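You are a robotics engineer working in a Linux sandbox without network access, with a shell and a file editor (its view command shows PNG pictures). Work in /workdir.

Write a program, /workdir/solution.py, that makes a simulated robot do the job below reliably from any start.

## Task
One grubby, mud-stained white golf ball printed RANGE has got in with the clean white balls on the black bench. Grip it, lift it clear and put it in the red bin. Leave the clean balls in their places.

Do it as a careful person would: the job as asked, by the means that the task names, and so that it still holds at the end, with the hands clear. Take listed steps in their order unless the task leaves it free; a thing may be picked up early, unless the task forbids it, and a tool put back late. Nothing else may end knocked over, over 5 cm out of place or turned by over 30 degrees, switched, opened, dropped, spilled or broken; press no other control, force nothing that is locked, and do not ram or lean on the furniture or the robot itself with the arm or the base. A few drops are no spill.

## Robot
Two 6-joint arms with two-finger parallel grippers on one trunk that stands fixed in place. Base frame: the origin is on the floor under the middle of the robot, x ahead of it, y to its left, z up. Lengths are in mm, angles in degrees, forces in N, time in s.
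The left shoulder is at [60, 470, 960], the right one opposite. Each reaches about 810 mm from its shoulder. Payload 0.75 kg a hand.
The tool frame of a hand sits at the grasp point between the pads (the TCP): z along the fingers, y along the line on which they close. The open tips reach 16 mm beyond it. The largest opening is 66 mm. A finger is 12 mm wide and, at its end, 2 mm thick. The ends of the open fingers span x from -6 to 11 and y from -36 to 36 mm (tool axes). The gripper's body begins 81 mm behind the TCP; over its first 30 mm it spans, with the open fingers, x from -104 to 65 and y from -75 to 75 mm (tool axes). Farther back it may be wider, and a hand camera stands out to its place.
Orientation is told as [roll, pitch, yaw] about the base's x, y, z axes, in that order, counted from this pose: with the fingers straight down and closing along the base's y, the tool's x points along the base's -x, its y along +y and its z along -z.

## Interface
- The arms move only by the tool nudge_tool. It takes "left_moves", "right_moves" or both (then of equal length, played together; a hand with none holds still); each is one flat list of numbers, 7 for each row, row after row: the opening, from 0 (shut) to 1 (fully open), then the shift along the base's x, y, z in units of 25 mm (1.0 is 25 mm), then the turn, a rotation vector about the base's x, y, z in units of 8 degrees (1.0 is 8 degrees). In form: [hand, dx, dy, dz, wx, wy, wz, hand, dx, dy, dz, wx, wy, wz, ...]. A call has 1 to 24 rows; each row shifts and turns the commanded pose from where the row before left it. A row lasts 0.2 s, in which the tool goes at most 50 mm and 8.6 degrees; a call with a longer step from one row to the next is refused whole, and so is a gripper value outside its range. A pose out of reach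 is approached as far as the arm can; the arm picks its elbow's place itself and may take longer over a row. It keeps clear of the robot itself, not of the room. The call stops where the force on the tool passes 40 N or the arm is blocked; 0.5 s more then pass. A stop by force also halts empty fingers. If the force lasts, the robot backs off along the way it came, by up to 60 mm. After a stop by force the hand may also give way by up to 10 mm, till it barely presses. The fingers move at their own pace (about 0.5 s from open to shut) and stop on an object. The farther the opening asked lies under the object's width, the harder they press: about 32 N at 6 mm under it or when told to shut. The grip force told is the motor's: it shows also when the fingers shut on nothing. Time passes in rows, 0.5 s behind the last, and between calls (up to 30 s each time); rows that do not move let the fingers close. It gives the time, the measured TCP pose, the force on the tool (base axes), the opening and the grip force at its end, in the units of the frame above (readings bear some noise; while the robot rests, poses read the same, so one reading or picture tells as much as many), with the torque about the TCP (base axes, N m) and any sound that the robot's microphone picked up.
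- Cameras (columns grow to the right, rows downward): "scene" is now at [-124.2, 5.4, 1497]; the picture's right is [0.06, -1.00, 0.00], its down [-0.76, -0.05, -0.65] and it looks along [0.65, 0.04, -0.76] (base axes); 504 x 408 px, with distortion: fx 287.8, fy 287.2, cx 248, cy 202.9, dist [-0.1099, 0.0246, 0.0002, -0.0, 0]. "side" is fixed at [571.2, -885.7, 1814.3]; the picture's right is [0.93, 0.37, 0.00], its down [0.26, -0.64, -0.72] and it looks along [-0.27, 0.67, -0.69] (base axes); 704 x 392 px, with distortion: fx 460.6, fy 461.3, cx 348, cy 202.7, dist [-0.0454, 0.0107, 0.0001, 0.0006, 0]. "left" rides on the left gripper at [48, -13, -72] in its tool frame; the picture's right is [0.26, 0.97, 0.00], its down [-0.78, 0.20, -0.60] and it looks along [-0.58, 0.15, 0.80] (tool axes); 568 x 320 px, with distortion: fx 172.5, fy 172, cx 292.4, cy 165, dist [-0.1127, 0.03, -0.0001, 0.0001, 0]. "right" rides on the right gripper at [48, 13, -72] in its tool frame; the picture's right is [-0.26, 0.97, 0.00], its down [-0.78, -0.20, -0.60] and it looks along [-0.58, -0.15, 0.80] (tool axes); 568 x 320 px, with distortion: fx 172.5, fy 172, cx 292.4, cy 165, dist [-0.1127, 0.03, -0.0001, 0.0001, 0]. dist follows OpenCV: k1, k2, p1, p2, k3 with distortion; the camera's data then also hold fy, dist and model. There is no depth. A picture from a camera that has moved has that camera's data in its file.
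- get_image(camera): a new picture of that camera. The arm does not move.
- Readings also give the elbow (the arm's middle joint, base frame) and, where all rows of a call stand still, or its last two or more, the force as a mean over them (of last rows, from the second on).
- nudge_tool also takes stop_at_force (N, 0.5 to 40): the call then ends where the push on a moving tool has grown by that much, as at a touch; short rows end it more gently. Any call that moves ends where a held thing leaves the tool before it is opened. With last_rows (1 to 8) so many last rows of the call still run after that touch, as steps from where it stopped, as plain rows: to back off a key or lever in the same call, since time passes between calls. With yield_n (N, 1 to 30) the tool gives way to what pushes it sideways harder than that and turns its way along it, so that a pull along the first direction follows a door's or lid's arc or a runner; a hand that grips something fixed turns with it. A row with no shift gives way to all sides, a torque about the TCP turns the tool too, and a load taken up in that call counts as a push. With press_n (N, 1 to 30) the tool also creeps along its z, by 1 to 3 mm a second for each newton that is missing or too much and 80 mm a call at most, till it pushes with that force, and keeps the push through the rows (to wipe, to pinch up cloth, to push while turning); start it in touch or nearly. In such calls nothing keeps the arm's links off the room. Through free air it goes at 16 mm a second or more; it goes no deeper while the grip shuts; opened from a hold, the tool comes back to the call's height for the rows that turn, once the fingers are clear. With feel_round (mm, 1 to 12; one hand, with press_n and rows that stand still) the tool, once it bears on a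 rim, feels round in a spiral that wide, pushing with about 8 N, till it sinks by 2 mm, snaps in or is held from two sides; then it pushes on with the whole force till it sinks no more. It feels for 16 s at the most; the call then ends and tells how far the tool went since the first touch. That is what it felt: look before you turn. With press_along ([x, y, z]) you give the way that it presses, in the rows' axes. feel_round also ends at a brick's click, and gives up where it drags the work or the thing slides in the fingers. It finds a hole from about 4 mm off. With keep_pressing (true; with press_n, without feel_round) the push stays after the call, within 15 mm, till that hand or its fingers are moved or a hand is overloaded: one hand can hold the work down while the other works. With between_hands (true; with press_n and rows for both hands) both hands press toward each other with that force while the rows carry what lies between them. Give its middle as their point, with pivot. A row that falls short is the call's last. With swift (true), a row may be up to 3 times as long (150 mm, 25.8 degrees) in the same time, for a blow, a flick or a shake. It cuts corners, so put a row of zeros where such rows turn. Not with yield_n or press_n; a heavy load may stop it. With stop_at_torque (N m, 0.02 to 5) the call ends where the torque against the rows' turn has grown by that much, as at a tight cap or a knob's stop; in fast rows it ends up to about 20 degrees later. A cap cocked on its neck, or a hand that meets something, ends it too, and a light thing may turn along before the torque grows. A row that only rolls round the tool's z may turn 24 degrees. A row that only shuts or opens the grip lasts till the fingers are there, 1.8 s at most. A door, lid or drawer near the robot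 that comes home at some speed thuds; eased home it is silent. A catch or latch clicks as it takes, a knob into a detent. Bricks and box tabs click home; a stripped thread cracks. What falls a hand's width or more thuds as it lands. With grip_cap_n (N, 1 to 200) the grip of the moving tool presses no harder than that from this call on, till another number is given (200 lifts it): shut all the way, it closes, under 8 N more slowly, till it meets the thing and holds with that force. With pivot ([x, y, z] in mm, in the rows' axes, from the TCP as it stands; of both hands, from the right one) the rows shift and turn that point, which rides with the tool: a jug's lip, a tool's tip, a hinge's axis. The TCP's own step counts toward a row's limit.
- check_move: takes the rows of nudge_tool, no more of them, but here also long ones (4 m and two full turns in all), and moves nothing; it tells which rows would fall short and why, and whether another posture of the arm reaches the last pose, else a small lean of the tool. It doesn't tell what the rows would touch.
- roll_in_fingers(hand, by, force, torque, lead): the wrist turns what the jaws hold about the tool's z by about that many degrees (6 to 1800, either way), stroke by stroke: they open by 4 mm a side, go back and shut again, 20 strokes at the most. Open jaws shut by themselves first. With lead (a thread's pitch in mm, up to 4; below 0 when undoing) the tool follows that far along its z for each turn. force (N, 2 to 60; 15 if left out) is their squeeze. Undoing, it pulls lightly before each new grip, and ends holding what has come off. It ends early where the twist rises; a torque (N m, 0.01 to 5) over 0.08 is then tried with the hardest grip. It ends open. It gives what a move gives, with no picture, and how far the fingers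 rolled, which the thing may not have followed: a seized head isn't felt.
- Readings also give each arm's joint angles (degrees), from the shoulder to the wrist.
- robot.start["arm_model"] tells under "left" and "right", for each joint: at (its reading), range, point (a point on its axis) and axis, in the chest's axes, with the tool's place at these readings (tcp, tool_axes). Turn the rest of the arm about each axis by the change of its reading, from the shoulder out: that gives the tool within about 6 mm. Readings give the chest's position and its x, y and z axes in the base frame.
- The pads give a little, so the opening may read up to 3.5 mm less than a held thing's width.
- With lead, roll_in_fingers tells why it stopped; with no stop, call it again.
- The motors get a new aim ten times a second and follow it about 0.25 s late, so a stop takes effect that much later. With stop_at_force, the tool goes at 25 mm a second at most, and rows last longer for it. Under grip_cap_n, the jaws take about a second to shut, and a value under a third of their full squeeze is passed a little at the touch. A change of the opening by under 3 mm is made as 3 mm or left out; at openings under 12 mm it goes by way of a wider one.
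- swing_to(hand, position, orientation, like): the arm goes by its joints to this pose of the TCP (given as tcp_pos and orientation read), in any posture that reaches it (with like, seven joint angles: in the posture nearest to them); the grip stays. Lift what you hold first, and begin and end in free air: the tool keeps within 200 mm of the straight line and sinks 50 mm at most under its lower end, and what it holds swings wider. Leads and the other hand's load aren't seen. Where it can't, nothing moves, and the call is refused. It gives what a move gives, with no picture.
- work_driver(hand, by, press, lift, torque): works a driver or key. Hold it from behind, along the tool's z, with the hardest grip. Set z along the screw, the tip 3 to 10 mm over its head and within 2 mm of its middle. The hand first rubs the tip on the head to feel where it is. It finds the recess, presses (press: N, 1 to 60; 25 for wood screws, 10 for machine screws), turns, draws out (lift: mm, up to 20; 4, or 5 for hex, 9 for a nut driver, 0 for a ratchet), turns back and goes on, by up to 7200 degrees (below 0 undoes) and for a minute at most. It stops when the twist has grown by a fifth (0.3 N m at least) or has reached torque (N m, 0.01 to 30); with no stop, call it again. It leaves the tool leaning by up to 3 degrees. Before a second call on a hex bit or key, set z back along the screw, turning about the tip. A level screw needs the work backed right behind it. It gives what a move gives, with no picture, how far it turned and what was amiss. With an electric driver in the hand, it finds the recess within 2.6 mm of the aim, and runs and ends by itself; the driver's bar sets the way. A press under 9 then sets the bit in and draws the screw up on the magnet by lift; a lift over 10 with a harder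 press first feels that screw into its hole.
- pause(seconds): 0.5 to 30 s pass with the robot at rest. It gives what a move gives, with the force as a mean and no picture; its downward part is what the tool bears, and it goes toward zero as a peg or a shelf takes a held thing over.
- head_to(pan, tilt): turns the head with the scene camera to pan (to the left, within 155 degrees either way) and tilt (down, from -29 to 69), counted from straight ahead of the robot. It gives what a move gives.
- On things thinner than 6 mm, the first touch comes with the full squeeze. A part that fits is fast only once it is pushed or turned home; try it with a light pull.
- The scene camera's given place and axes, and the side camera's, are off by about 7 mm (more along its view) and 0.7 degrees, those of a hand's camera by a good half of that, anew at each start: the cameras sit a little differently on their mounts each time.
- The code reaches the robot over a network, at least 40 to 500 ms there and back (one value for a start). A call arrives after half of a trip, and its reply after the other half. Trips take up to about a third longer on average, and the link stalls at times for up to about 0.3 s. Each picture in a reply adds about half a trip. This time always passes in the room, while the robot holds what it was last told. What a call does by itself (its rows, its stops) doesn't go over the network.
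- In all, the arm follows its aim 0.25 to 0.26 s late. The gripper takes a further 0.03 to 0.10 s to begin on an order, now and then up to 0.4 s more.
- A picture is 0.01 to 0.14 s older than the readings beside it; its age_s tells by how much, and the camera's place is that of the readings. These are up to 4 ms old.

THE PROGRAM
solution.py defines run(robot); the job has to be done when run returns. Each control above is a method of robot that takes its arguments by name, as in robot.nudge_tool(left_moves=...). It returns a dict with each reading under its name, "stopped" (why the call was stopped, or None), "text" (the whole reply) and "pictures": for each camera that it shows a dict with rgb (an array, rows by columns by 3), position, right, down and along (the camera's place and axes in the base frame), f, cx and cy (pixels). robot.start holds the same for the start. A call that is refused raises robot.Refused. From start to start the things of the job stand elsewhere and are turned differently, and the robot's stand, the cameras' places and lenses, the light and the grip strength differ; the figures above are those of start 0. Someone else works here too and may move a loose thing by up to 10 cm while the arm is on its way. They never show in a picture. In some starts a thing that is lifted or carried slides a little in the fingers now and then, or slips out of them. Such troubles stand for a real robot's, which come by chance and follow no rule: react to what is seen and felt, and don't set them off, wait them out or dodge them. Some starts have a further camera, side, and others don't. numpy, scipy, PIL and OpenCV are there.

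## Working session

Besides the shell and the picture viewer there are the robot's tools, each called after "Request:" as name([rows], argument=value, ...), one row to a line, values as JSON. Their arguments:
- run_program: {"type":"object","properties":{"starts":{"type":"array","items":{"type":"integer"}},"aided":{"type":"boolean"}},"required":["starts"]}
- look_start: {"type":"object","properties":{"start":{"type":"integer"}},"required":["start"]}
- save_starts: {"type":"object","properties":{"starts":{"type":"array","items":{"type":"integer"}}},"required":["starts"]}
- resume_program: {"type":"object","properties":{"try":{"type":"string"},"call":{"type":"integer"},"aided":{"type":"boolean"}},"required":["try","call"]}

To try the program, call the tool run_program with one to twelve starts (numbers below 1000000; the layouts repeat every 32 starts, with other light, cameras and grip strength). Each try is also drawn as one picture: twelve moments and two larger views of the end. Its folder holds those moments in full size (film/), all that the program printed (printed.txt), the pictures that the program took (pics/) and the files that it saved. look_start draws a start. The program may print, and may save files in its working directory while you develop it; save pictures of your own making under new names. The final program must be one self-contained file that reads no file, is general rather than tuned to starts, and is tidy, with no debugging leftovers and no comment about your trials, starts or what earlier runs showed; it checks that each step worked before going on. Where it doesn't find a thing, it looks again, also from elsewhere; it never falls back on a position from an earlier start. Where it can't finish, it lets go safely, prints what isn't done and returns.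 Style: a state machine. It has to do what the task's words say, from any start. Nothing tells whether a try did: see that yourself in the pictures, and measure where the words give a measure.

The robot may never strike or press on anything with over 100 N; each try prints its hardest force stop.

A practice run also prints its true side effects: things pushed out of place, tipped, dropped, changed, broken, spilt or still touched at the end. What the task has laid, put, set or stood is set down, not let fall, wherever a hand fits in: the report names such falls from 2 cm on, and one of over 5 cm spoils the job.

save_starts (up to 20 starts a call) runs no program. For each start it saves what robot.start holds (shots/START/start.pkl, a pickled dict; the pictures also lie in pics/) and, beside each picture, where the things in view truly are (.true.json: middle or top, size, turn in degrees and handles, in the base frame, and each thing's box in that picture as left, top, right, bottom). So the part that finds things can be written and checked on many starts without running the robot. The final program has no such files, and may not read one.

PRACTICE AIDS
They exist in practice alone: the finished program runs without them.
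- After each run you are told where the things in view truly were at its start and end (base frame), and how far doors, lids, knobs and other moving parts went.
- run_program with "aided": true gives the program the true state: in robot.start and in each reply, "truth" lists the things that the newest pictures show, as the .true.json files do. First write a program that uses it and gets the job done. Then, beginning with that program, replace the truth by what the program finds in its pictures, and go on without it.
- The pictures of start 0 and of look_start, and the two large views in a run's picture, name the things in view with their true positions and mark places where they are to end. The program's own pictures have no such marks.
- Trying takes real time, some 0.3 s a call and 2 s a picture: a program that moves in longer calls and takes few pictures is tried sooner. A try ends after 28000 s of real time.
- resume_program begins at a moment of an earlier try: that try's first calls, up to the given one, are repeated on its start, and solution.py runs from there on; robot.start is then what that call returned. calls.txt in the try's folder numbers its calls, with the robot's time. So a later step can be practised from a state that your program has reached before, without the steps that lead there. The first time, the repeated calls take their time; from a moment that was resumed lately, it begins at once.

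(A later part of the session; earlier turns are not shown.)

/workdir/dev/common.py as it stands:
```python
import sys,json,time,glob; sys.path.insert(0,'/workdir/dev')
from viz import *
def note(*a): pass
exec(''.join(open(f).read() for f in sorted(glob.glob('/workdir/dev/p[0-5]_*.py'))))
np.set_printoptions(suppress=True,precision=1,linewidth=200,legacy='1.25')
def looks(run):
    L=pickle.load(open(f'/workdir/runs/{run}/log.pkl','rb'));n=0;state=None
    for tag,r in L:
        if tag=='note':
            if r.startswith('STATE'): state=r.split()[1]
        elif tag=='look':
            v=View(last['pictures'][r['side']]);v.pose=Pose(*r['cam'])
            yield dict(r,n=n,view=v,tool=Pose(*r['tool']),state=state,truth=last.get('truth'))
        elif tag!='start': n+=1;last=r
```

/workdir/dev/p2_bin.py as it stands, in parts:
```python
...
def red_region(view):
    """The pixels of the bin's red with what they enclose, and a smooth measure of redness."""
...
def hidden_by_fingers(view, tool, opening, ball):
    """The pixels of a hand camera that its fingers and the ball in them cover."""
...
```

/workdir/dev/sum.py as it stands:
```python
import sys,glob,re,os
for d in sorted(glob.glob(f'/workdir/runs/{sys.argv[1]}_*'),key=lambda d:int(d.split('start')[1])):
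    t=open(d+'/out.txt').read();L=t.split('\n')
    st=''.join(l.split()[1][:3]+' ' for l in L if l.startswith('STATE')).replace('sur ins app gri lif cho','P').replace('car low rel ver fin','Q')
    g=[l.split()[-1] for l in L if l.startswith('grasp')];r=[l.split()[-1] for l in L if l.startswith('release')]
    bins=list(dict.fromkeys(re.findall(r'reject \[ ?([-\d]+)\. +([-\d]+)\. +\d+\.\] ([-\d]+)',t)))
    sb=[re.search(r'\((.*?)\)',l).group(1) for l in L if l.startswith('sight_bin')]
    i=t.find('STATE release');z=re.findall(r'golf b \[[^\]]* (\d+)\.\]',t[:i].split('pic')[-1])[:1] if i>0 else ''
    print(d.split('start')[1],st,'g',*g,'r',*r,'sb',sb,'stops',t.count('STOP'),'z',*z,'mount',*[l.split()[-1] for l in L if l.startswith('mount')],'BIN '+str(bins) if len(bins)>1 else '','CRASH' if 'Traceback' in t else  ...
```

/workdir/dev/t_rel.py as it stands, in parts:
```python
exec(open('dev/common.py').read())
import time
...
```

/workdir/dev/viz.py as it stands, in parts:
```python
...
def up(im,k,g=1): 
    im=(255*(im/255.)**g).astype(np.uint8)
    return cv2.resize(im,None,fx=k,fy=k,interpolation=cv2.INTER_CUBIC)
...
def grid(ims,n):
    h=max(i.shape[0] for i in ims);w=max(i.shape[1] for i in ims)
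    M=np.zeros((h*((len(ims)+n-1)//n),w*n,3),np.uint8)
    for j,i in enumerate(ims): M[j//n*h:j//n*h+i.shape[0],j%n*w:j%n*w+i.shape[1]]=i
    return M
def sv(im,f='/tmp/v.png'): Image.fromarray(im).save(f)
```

```bash
cd /workdir && python3 dev/sum.py 010; sed -n '/STATE carry/,$p' runs/010_start33/out.txt | cut -c1-210; grep -B3 -A3 STOP runs/010_start15/out.txt | cut -c1-200
```

```text
2 P Q  g 3.81 r 13.13 sb ['0.75 0.70', '0.94'] stops 0 z 930 mount 0.94  
3 P han Q  g -0.44 r 12.17 sb ['0.93 0.61', '0.94'] stops 0 z 930 mount 0.95 0.88  
4 P han Q  g 3.34 r 13.60 sb ['0.95 0.60', '0.96'] stops 0 z 928 mount 0.94 0.94  
14 P han Q  g 4.90 r 11.56 sb ['0.97 0.00', '0.94'] stops 0 z 934 mount 0.94 0.95  
15 P han Q  g 1.64 r 12.30 sb ['0.95 0.61', '0.99'] stops 1 z 927 mount 0.96 0.91  
16 P Q  g 4.47 r 12.32 sb ['0.82 0.62', '0.99'] stops 0 z 927 mount 0.93  
17 P han Q  g 3.36 r 13.46 sb ['0.91 0.00', '0.99'] stops 0 z 928 mount 0.96 0.92  
18 P han Q  g -0.86 r 10.71 sb ['0.83 0.62', '1.00'] stops 0 z 928 mount 0.96 0.85  
19 P han Q  g 5.28 r 12.80 sb ['0.95 0.63', '0.45'] stops 0 z 927 mount 0.93 0.78 0.77 0.76 0.85  
32 P han Q  g 4.57 r 13.06 sb ['0.99 0.72', '0.00'] stops 0 z 925 mount 0.95 0.91  
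33 P han car car low rec lif cho car low rel ver sur ins fin  g 1.40 r 10.36 10.98 sb ['0.00 0.38', '0.63 0.50', '0.12', '0.77 0.64', '0.00'] stops 0 z 925 mount 0.94 0.91 BIN [('572', '80', '-87'), ('539', '58', '-89'), ('524', '55', '-90'), ('516', '57', '-89')] 
44 P han Q  g 5.14 r 10.15 sb ['0.92 0.58', '0.00'] stops 0 z 928 mount 0.96 0.91  
STATE carry
#55 l t 100.20 [ 446.4 185.3 1121.3 8.1 -5.9 -36.4] err [-0.1 1.4 3.1 -1. -0.6 -0.4] F [-17.3 13.9 -15.1] w 38.5 
#56 pic scene (golf b [ 447. 187. 1130.] 148.00) (reject [572. 80. 962.] -87.00)
find_bin 0.99 0.97 0.98 [581.8 85.4 900. ]
#57 pic left (golf b [ 447. 187. 1130.] 148.00) (reject [572. 80. 962.] -87.00)
ball_near (([ 2.8 -0. -1.3] [-0.6 0.2 6.3] 0.78 0.24 62.99))
#58 pic left (golf b [ 447. 187. 1130.] 148.00) (reject [572. 80. 962.] -87.00)
refine_bin 0.88 0.64 [-42.5 -24.6 -19.3 -0.1 6.3 -3.3]
refine_bin 0.85 0.45 [-40.4 -21.1 -6. 0.5 3.4 -5.7]
sight_bin (0.00 0.38) [541.6 64.3 894. ] [0. 0. 0.]
STATE carry
#59 pic scene (golf b [ 447. 187. 1131.] 148.00) (reject [572. 80. 962.] -87.00)
find_bin 0.99 0.97 0.98 [581.8 85.3 900. ]
#60 pic left (golf b [ 447. 187. 1131.] 148.00) (reject [572. 80. 962.] -87.00)
ball_near (([ 2.8 -0. -1.3] [-0.2 -0.4 0.3] 0.82 0.24 61.90))
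#61 pic left (golf b [ 447. 187. 1131.] 148.00) (reject [572. 80. 962.] -87.00)
refine_bin 0.89 0.71 [-44.1 -29.9 -16.2 -1.4 6.5 -3.7]
refine_bin 0.84 0.60 [-4.5 -6.5 -0.6 3.2 -2.1 -0.8]
sight_bin (0.63 0.50) [537.9 55.5 883.8] [-1.4 6.5 -3.7]
release [ 476.2 29.5 1081.3 32. -19.5 -61.9] [509.9 28.5 910.4 11.3 -20.2 -61.9] 10.36
#62 l t 110.00 [ 476.2 29.5 1081.3 32. -19.5 -61.9] err [-1.8 0.9 -2.8 -0.5 -0. -0.6] F [-6. 8.1 -0.7] w 38.5 
#63 pic scene (golf b [ 472. 26. 1082.] 135.00) (reject [572. 80. 962.] -87.00)
find_bin 0.99 0.76 0.98 [582.2 79.8 900. ]
#64 pic left (golf b [ 472. 25. 1082.] 135.00) (reject [572. 80. 962.] -87.00)
refine_bin 0.82 0.14 [15.8 7. -1.6 -0.7 -0.2 0.5]
sight_bin (0.12) [553.7 62.5 882.1] [-1.4 6.5 -3.7]
STATE lower
#65 l t 112.90 [ 479.3 29.4 1065.3 30. -19.6 -61.9] err [-1.3 -1.4 2.4 0.5 -0.4 -0.3] F [-2.4 0.5 4. ] w 38.5 
#66 l t 114.50 [ 481.6 29.3 1054.1 28.7 -19.6 -61.9] err [ 0.7 0.7 -0.2 0. 0.1 0.4] F [-5.9 6.1 -1. ] w 38.5 
#67 l t 116.00 [ 484.3 29.2 1040.1 27. -19.7 -61.9] err [-0.2 -0.4 2.5 0.2 -0.1 -0.1] F [ 0.3 -2. 5.7] w 38.5 
#68 l t 117.60 [ 486.5 29.2 1028.8 25.6 -19.7 -61.9] err [ 0.5 0.9 2.1 0.3 -0. 0.2] F [ 0.8 -2.6 7.9] w 38.5 
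#69 l t 119.20 [ 488.9 29.1 1017. 24.2 -19.8 -61.9] err [ 0.6 -0.2 11. 0.9 -1.2 0.4] F [ 0.2 -2.7 13.5] w 38.5 
#70 l t 120.70 [ 489.5 29.1 1013.7 23.8 -19.8 -61.9] err [ 3.6 2. 5.1 0.6 -0.6 0.6] F [-3.4 7.2 10. ] w 38.4 
#71 l t 122.30 [ 491.4 29. 1004.2 22.6 -19.8 -61.9] err [ 2.5 1.2 13.3 1.3 -0.7 0.9] F [-10. 14.3 13.7] w 38.4 
#72 l t 123.80 [ 491.7 29. 1002.8 22.5 -19.8 -61.9] err [ -4.5 -3. -32.9 -2.8 2.2 -1.7] F [ 1.5 -1.1 4.2] w 38.5 
#73 l t 125.60 [500.4 28.8 958.2 17.1 -20. -61.9] err [-4.5 0.2 -4.1 -0.5 0.8 -0.2] F [-13.1 13.7 -0.7] w 38.5 
#74 l t 127.20 [503.7 28.7 941.4 15. -20.1 -61.9] err [-0.8 1.1 -2. -0.5 0.1 -0.2] F [-15.1 14.1 -1.7] w 38.5 
#75 l t 128.70 [506.8 28.6 925.9 13.1 -20.2 -61.9] err [ 0.7 -0.9 2. 0.5 -0.3 0. ] F [-16.5 15.3 -1.3] w 38.5 
#76 l t 130.30 [509.1 28.5 914. 11.7 -20.2 -61.9] err [ 0.9 -2.3 13.6 1. -1. 0.3] F [-17.9 15.1 5.4] w 38.5 
#77 l t 131.80 [509.3 28.5 913.2 11.6 -20.2 -61.9] err [ 1.2 -2.7 14.2 0.8 -1. -0.2] F [-16.5 16.1 11.7] w 38.5 
#78 l t 133.40 [509.4 28.5 912.9 11.6 -20.2 -61.9] err [ 2.3 -3.5 14.1 1. -1.4 0. ] F [ 1.3 -2.9 26.3] w 38.4 
#79 l t 134.90 [509.5 28.5 912.3 11.5 -20.2 -61.9] err [ 2.4 -3.5 14.6 1.1 -1.3 0.3] F [-17.1 13.1 24.2] w 38.4 
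STATE recover
#81 r open 66.00 [ 296.6 -472.6 1181.5 10.7 -1.4 2.1] F [ 2.8 -0.4 0.3] w 66.0 0.1 
STATE lift
#82 l t 140.50 [508.9 25.3 940.5 14.3 -21.3 -61.6] err [ 2.4 0.3 -13.5 -0.3 0.2 0.8] F [ 19.4 -19.6 26.8] w 38.4 
#83 l t 142.10 [508.9 25.3 940.8 14.3 -21.3 -61.6] err [ -1.2 4.3 -13.5 -0.7 1.4 0.3] F [ 16.6 -16.5 19. ] w 38.4 
#84 l t 143.60 [508.6 25.4 942.1 14.5 -21.3 -61.6] err [ -2.3 4.9 -14.5 -1.3 1.7 -0.8] F [-9.2 8.7 4.8] w 38.4 
#85 l t 145.20 [508.4 25.4 942.6 14.5 -21.3 -61.6] err [ -2.5 4.9 -14.8 -1.5 1.7 -0.7] F [-11.6 12.5 0. ] w 38.4 
#86 l t 148.00 [ 476.2 29.5 1081.3 32. -19.5 -61.9] err [ 0.6 -6.6 -25.7 -1.8 1.4 -0.8] F [ 6.6 -9.8 -2.6] w 38.4 
#87 l t 149.60 [ 476.2 29.5 1081.3 32. -19.5 -61.9] err [ 1.3 -2.7 0.5 -0.1 -0.2 0. ] F [ 6.7 -11.4 -0.9] w 38.4 
#88 pic left (golf b [ 475. 22. 1086.] 135.00) (reject [539. 58. 963.] -89.00)
ball_near (([ 2.7 0.3 -0.9] [ 0.3 -0. -0.4] 0.68 0.23 49.99))
STATE choose_hand
#89 pic scene (golf b [ 475. 22. 1086.] 135.00) (reject [539. 58. 963.] -89.00)
find_bin 1.00 0.82 0.62 [548.6 59.9 900. ]
#90 l t 155.20 [ 420. 235. 1091.3 10. 0. 0. ] err [ 2.3 1.8 18. 2. 2.4 0.3] F [ 14.3 -11.3 6.4] w 38.4 
#91 pic scene (golf b [ 424. 236. 1113.] -171.00) (reject [539. 58. 963.] -89.00)
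find_bin 1.00 0.98 0.67 [549.8 63.4 900. ]
own merit [549.8 63.4 900. ] 10.43
STATE carry
#92 l t 162.80 [ 429.3 163.4 1121.3 7.7 -6.4 -64.7] err [-3.9 4.6 9.4 -1.1 -1. 1.1] F [-15.3 12.4 -14.1] w 38.4 
#93 pic scene (golf b [ 427. 169. 1132.] 132.00) (reject [539. 58. 963.] -89.00)
find_bin 1.00 0.98 0.99 [549. 63.4 900. ]
#94 pic left (golf b [ 427. 169. 1132.] 132.00) (reject [539. 58. 963.] -89.00)
ball_near (([ 2.9 0.2 -1.5] [0.3 0.3 0.3] 0.72 0.23 54.67))
#95 pic left (golf b [ 427. 168. 1133.] 132.00) (reject [539. 58. 963.] -89.00)
refine_bin 0.95 0.81 [-39. -11.4 0.2 3.2 -3.1 -0.6]
refine_bin 0.98 0.65 [-40.4 -11. 0.3 3.3 -3.3 -1.4]
sight_bin (0.77 0.64) [510.8 51.9 900.2] [ 2. 3.5 -4.2]
release [ 462.7 19.7 1081.3 25.5 -22.4 -76.5] [477. 19.2 926.5 4.7 -19.6 -76.5] 10.98
#96 l t 170.40 [ 462.7 19.7 1081.3 25.5 -22.4 -76.5] err [-2. 0.8 -3.2 -0.4 0.5 -0.3] F [-11. 15.8 -6.5] w 38.4 
#97 pic scene (golf b [ 459. 17. 1080.] 122.00) (reject [539. 58. 963.] -89.00)
find_bin 0.99 0.86 0.99 [548.2 62.7 900. ]
#98 pic left (golf b [ 459. 17. 1080.] 122.00) (reject [539. 58. 963.] -89.00)
refine_bin 0.96 0.88 [27.5 7.9 -2.4 1.1 -7.1 1.7]
sight_bin (0.00) [538.2 59.9 897.8] [ 2. 3.5 -4.2]
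STATE lower
#99 l t 173.30 [ 464.3 19.7 1064.4 23.2 -22.1 -76.5] err [ 0.9 -2.7 4.8 0.5 -0.7 -0.2] F [-2.4 1.2 3.4] w 38.4 
#100 l t 174.80 [ 465.1 19.6 1055.1 21.9 -22. -76.5] err [-1.1 -0.8 0.2 -0.1 -0.1 -0.1] F [ 1.1 -3.9 6.6] w 38.4 
#101 l t 176.40 [ 466.4 19.6 1041.5 20.1 -21.7 -76.5] err [ 0.1 1.2 0.2 -0.1 0. 0.4] F [ 0.4 -1.8 5.7] w 38.4 
#102 l t 178.20 [ 467.7 19.5 1027.8 18.3 -21.5 -76.5] err [-0.2 0.1 -0. 0.2 0.1 -0.4] F [-6.8 7.5 -2.2] w 38.4 
#103 l t 179.70 [ 468.9 19.5 1013.8 16.4 -21.2 -76.5] err [ 0.6 0.8 -2.6 -0.3 0.1 0.1] F [-11.4 11.7 -4. ] w 38.4 
#104 l t 181.30 [470.5 19.4 997.2 14.2 -20.9 -76.5] err [ 0.3 0.7 -0.9 -0. 0.1 -0.1] F [-8.2 8.6 -1.6] w 38.4 
#105 l t 182.90 [471.8 19.4 982.4 12.2 -20.6 -76.5] err [-1.1 0.3 0.9 0.1 0. 0.3] F [-7.7 9. -1.2] w 38.4 
#106 l t 184.40 [473. 19.3 969.4 10.5 -20.4 -76.5] err [ 0.1 0.9 -1.6 -0.2 -0. -0.3] F [-11.8 12.4 -2.5] w 38.4 
#107 l t 186.00 [474.5 19.3 953.8 8.4 -20.1 -76.5] err [ 2.1 0.6 6.3 0.6 -0.3 0.3] F [-11.1 12.9 0. ] w 38.4 
#108 l t 187.50 [475.2 19.3 945.9 7.3 -20. -76.5] err [ 3.8 0.3 11.1 1.2 -0.8 0.6] F [-8.7 11.9 6.3] w 38.4 
#109 l t 189.10 [475.5 19.2 942.6 6.9 -19.9 -76.5] err [ 4. -0.2 10.2 0.9 -1.4 0.5] F [ 3.4 -0.3 16.2] w 38.4 
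#110 l t 190.70 [475.9 19.2 938.4 6.3 -19.8 -76.5] err [ -2.8 -0.4 -10.4 -0.9 0.8 -0.5] F [-0.3 2.2 9.2] w 38.4 
#111 l t 192.10 [477. 19.2 926.5 4.7 -19.6 -76.5] err [-3.4 -0.4 1.4 -0.2 0. -0.3] F [-13.4 15. 7.3] w 38.4 
#112 l t 193.40 [477. 19.2 926.5 4.7 -19.6 -76.5] err [-2.4 -1.4 1.3 -0.5 0. -0.5] F [-15.3 16.4 10.3] w 38.4 
#113 pic scene (golf b [472. 15. 925.] 110.00) (reject [524. 55. 962.] -90.00)
find_bin 0.84 0.97 0.54 [536.3 55.5 900. ]
STATE release
#114 l open 52.00 [478.1 18.6 928.8 4.7 -19.8 -76.6] F [-6.4 8.7 10.7] w 51.9 0.0 
STATE verify
#115 l t 197.80 [475.5 19.2 942.6 6.9 -19.9 -76.5] err [ 1. 0.5 -13.5 -0.8 0.7 0.9] F [ 19.1 -15.8 12.4] w 51.2 
#116 l t 199.30 [475.5 19.2 943. 6.9 -19.9 -76.5] err [ -1.3 1. -13.6 -0.6 1.2 -0.3] F [ 18.7 -16.9 6.1] w 51.7 
#117 l t 200.90 [475.4 19.2 943.6 7. -19.9 -76.5] err [ -3.6 1. -11.8 -1.2 1.5 -0.6] F [-3.3 5.2 -8.3] w 52.3 
#118 l t 202.50 [475.2 19.3 946.2 7.4 -20. -76.5] err [-2. -1.3 -6.2 -0.7 0.4 -0.4] F [ 6.3 -6.5 -3.7] w 52.3 
#119 l t 204.10 [474.4 19.3 954.1 8.4 -20.1 -76.5] err [ 2.1 -1.1 4.3 0.3 -0.8 0.1] F [ 20.7 -20.1 1.7] w 52.3 
#120 l t 205.70 [472.8 19.3 972.2 10.8 -20.4 -76.5] err [ 1. -0.7 -3.5 0.1 0.4 0.1] F [10. -9.4 -3.7] w 52.3 
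#121 l t 207.00 [472.7 19.3 972.9 10.9 -20.5 -76.5] err [-1.2 -0.4 2.6 0.2 -0.4 -0.3] F [ 15.4 -17.1 2. ] w 52.3 
#122 pic left (golf b [473. 20. 925.] 106.00) (reject [516. 57. 963.] -89.00)
ball_near (([23.9 -6.9 43.2] [-5.3 3. 0.3] 0.79 0.18 45.18))
#123 l t 210.50 [470.3 19. 989.5 13. -21.1 -76.7] err [ 0.5 0.6 -4.1 -0.4 0.5 -0. ] F [ 0.8 -0.1 -8.2] w 52.3 
#124 l t 212.10 [469.5 19.1 999.4 14.4 -21.2 -76.7] err [-0.1 -0.8 1. 0. 0.1 0.1] F [ 5.3 -4.8 -5. ] w 52.3 
#125 l t 213.60 [ 468.3 19.2 1014.4 16.4 -21.4 -76.7] err [ 2. -0.5 2.6 0.1 -0.5 -0.4] F [ 12.6 -12.7 -0.5] w 52.3 
#126 l t 215.20 [ 466.9 19.3 1030.7 18.6 -21.7 -76.6] err [-0.4 -0.7 -3.3 -0.3 0.3 -0.2] F [ 0.8 -0.4 -7.8] w 52.3 
#127 l t 216.80 [ 466. 19.4 1041.4 20.1 -21.8 -76.6] err [ 0. -0.1 -0.6 0.1 0.1 0.5] F [ 1.4 -1.9 -5.7] w 52.3 
#128 l t 218.30 [ 464.9 19.5 1054.8 21.9 -22. -76.5] err [ 1.9 -0.5 2.6 0.2 -0.2 -0.2] F [-0.1 0.5 -8. ] w 52.3 
#129 l t 219.90 [ 463.6 19.6 1071.1 24.1 -22.3 -76.5] err [ 0.4 -0.6 -0.3 -0.1 0.1 -0.2] F [ 6.4 -7. -3.2] w 52.3 
#130 l t 221.50 [ 462.7 19.7 1081.3 25.5 -22.4 -76.5] err [-0.1 -0.7 1.1 0.2 -0.1 -0.2] F [ 12. -14.1 2.8] w 52.3 
#131 l t 225.40 [ 300. 470. 1160. 10. 0. 0.] err [ 1. 1.1 22.5 1.4 1.7 0.9] F [ 1.9 -1.2 -7.1] w 52.3 
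#132 pic scene (golf b [473. 20. 925.] 106.00) (reject [516. 57. 963.] -89.00)
find_bin 0.99 0.98 0.87 [525.7 62.1 900. ]
STATE survey
#133 pic scene (golf b [473. 20. 925.] 106.00) (reject [516. 57. 963.] -89.00)
find_bin 0.99 0.95 0.87 [525.4 62.1 900. ]
#134 pic scene (golf b [473. 20. 925.] 106.00) (reject [516. 57. 963.] -89.00)
STATE inspect
#135 l t 231.30 [ 429.6 67.4 1081.3 14. -15.3 -32.4] err [-6.3 2. 1.7 0.6 -0.3 0.2] F [-14.1 16.1 -10.2] w 66.0 
#136 pic left (golf b [473. 20. 925.] 106.00) (reject [516. 57. 963.] -89.00)
inspect [464.6 29.3 945. ] (([449.2 15.9 921.8] 0.76 0.15 121.56))
STATE finish
#137 l t 236.20 [ 300. 470. 1160. 10. 0. 0.] err [ 5.6 -0.9 0.6 -0.3 -0.3 -0.6] F [ 9.1 -0.6 9.5] w 66.0 
STATE grip
#17 r open 0 [ 614.7 -110.5 943.7 24.1 20.5 53.1] F [3.2 1.9 5.4] w 41.0 33.6 
STATE lift
STOP stopped in row 3 (right hand): the force on the tool passed its limit at 40 N (the readings are from after the stop); the commanded pose is now the me
#19 r open 0 [ 613.6 -112.3 944.4 24.2 20.5 53. ] F [-2.4 -0.8 0. ] w 41.0 33.1 
#19 r t 29.60 [ 609. -115.4 955.5 24.1 20.5 53.1] err [ 4.6 3.1 -11.1 0.1 0. -0.1] F [-2.4 -0.8 0. ] w 41.0 
#20 r t 31.00 [ 608.3 -116. 956.9 24.1 20.5 53.1] err [ 3.5 2.1 -11.5 -0.1 -0.2 -0.1] F [29.9 18.6 3.2] w 41.0 
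```

View /workdir/runs/010_start33/film.png

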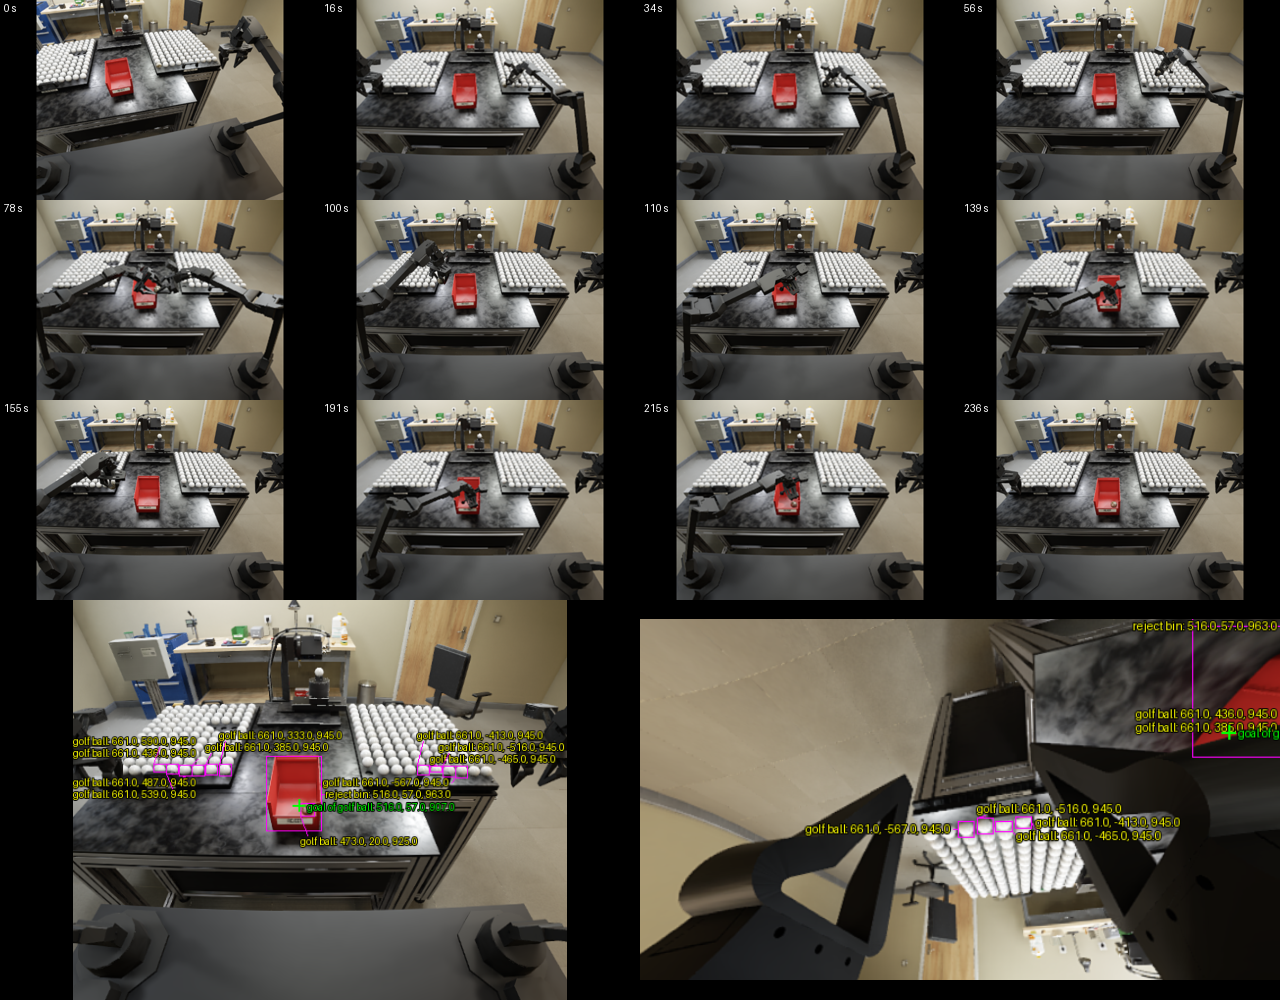

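```bash
cd /workdir && cat dev/viz.py dev/t_bin.py | head -80; for r in 010_start32 010_start44 010_start19 009_start11 009_start9 010_start2; do echo $r; grep -E "^refine_bin|^sight_bin" runs/$r/out.txt; grep -o "reject [^)]*" runs/$r/out.txt | tail -1; done
```

```text
import numpy as np, cv2, pickle, sys
sys.path.insert(0,'/workdir/dev')
from lib0 import *
from PIL import Image
def proj(p,X):
    X=np.atleast_2d(X)-p['position']
    x,y,z=X@p['right'],X@p['down'],X@p['along']
    x=x/z;y=y/z;k1,k2,p1,p2,k3=p['dist'];r=x*x+y*y;s=1+k1*r+k2*r*r
    return np.stack([p['f']*(x*s+2*p1*x*y+p2*(r+2*x*x))+p['cx'],p['fy']*(y*s+p1*(r+2*y*y)+2*p2*x*y)+p['cy']],1)
def up(im,k,g=1): 
    im=(255*(im/255.)**g).astype(np.uint8)
    return cv2.resize(im,None,fx=k,fy=k,interpolation=cv2.INTER_CUBIC)
def dots(im,uv,k,c=(0,255,0),r=2):
    for u in np.atleast_2d(uv):
        if np.all(np.abs(u)<1e4): cv2.circle(im,tuple(int(round(x)) for x in (u+.5)*k-.5),r,c,-1)
def grid(ims,n):
    h=max(i.shape[0] for i in ims);w=max(i.shape[1] for i in ims)
    M=np.zeros((h*((len(ims)+n-1)//n),w*n,3),np.uint8)
    for j,i in enumerate(ims): M[j//n*h:j//n*h+i.shape[0],j%n*w:j%n*w+i.shape[1]]=i
    return M
def sv(im,f='/tmp/v.png'): Image.fromarray(im).save(f)
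import sys,json,time; sys.path.insert(0,'/workdir/dev')
from viz import *
exec(''.join(open('dev/'+f).read() for f in('p0_head.py','p1_see.py','p2_bin.py')))
np.set_printoptions(suppress=True,precision=1,linewidth=170,legacy='1.25')
ims=[];D=[]
for s in (1,3,4,5,6,8,10,13,15,16,18):
  L=pickle.load(open(f'runs/005_start{s}/log.pkl','rb'));ball=np.array(L[0][1]['truth'][0]['centre']);bt=L[0][1]['truth'][1];B=bin_pose(*bt['centre'][:2],bt['yaw'])
  for tag,r in L:
    if 'right_tcp_pos' in r: last=r
    if tag=='s0:scene':
        v=View(r['pictures']['scene']);t0=time.time();b=find_bin(v,np.zeros(v.rgb.shape[:2],np.uint8))
        print(s,'scene',b.place-B.place,turn_between(B.axes,b.axes)[2].round(1),find_bin.dbg,round(time.time()-t0,1))
    if ':' in tag and tag[:3] in('ap1','ap9','bin'):
        h=tag.split(':')[1]
        v=View(r['pictures'][h]);T=Pose(last[h+'_tcp_pos'],ori2R(last[h+'_orientation']))
        m,met=calibrate_mount(v,T.inverse()@v.pose,last[h+'_width']);v.pose=T@m;t1=time.time()
        if tag[0]=='a':
            g,c=fit_tray(v,find_spheres(v,ball,130,35));yaw=np.round(turn_between(np.eye(3),g.axes)[2]/90)*90;w=turn_between(g.axes,turn(UP*yaw))
            P=g.outer(c*TRAY_PITCH);P=P[norm(P-ball).argmin()]
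            print('  tray ',T.place+turn(w)@(P-T.place)-ball,w,w@T.axes,len(c))
        else:
            hid=hidden_by_fingers(v,T,last[h+'_width'],np.array([2,0,6.]));o=refine_bin(v,hid,b,T.place)
            print('  ',h,*((o[0].place-B.place,o[1],o[1]@T.axes) if o else ()),refine_bin.dbg,round(met,2),round(time.time()-t1,1))
            if o:
                v.pose=T.moved(0,o[1])@m; q=bin_outline(v,hid,red_region(v)[1],o[0],3)
                im=up((r['pictures'][h]['rgb']+hid[...,None]*np.array([0,0,50])).clip(0,255),1.4,.8);dots(im,v.project(o[0].outer(q[0])),1.4,r=1)
                if s==18: ims.append(im)
                D.append((dict(r['pictures'][h],position=v.pose.place,right=v.pose.axes[:,0],down=v.pose.axes[:,1],along=v.pose.axes[:,2]),hid,o[0].place,o[0].axes))
sv(grid(ims,2));pickle.dump(D,open('/tmp/bins.pkl','wb'))
010_start32
refine_bin 0.99 1.00 [-9.5 9.9 1.4 0.7 -5.5 -0.1]
refine_bin 0.94 0.77 [-8.8 15.1 1.7 2.6 -6.1 -0.9]
sight_bin (0.99 0.72) [438.3 83.6 901.4] [ 0.7 -5.5 -0.1]
refine_bin 0.98 0.98 [ 4. -0.5 9.8 -0.2 -1.7 0. ]
sight_bin (0.00) [442.3 83.1 911.1] [ 0.7 -5.5 -0.1]
reject [440. 81. 962.] 44.00
010_start44
refine_bin 0.96 0.96 [-9.3 14.1 2.9 -1.8 -2.6 -3.4]
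refine_bin 0.86 0.68 [-14.1 11.3 -1.6 -2.6 -1. -3.8]
sight_bin (0.92 0.58) [481.7 64.1 902.9] [-1.8 -2.6 -3.4]
refine_bin 0.99 0.89 [ -3.8 -10.5 -1.5 4.2 4.9 0.7]
sight_bin (0.00) [477.9 53.6 901.4] [-1.8 -2.6 -3.4]
reject [472. 61. 962.] -59.00
010_start19
refine_bin 0.96 0.99 [ 6.2 -7.8 0.1 -1.4 0.5 -2.4]
refine_bin 0.82 0.76 [ 3.3 -7.6 -0.5 -1.4 1.2 -2.7]
sight_bin (0.95 0.63) [408.8 23.2 900.1] [-1.4 0.5 -2.4]
refine_bin 0.99 0.46 [-1.6 -3.2 0.4 0.2 0.3 0.9]
sight_bin (0.45) [407.2 20. 900.4] [-1.4 0.5 -2.4]
reject [405. 19. 962.] 67.00
009_start11
refine_bin 0.93 0.63 [-33.3 3.9 -6.6 -0.1 1. 0.6]
refine_bin 0.97 0.81 [-26.3 3.5 0.3 -0.7 -0.2 2.1]
sight_bin (0.59 0.78) [523.7 151.4 900.3] [-0.7 -0.2 2.1]
refine_bin 0.90 0.25 [ 15.4 -12.6 -1.4 0.7 1.3 0.6]
sight_bin (0.23) [539.2 138.8 898.9] [-0.7 -0.2 2.1]
reject [523. 144. 963.] -122.00
009_start9
refine_bin 0.90 0.67 [ 4.1 3.3 -0.7 0. 1.1 1.8]
refine_bin 0.85 0.62 [-1.6 1.7 5.5 -1.1 5.2 2.2]
sight_bin (0.61 0.53) [407. 67.6 899.3] [0. 1.1 1.8]
refine_bin 0.99 0.97 [-0.2 1.5 1. -0.5 -0.2 1.1]
sight_bin (0.97) [406.8 69. 900.4] [-0.5 0.9 2.9]
reject [410. 68. 962.] -124.00
010_start2
refine_bin 0.95 0.79 [ 8.6 -2.9 0.3 -3.3 -6. -0.8]
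refine_bin 0.92 0.76 [-18. -2.1 -1.6 -3. 1.3 -0.7]
sight_bin (0.75 0.70) [359.6 22.9 900.3] [-4. -5.5 -0.6]
refine_bin 0.99 0.95 [-17.3 8.5 3.3 3.4 3.7 0.5]
sight_bin (0.94) [342.3 31.4 903.7] [-0.6 -1.8 -0.1]
reject [341. 33. 962.] -4.00
```

```bash
cd /workdir && cat > dev/v_bin.py <<'E'
exec(open('dev/common.py').read())
ims=[]
for run,ns in [('010_start33',(58,64,95,98)),('009_start11',None),('010_start2',None),('010_start44',None),('010_start32',None)]:
    L=[l for l in looks(run) if l['state']=='carry']
    L=[l for l in L if l['n'] in ns] if ns else L[1:]
    for l in L:
        v=l['view'];hid=hidden_by_fingers(v,l['tool'],l['width'],l['seat'])
        m=red_region(v)[0]
        im=up((v.rgb+hid[...,None]*np.array([0,0,40])).clip(0,255),1,.7)
        cv2.drawContours(im,cv2.findContours(m,cv2.RETR_EXTERNAL,cv2.CHAIN_APPROX_NONE)[0],-1,(0,255,0),1)
        cv2.putText(im,run+' '+str(l['n']),(5,15),0,.5,(255,255,0))
        ims.append(im)
sv(grid(ims,3))
E
python3 dev/v_bin.py
```

```text
(no output)
```

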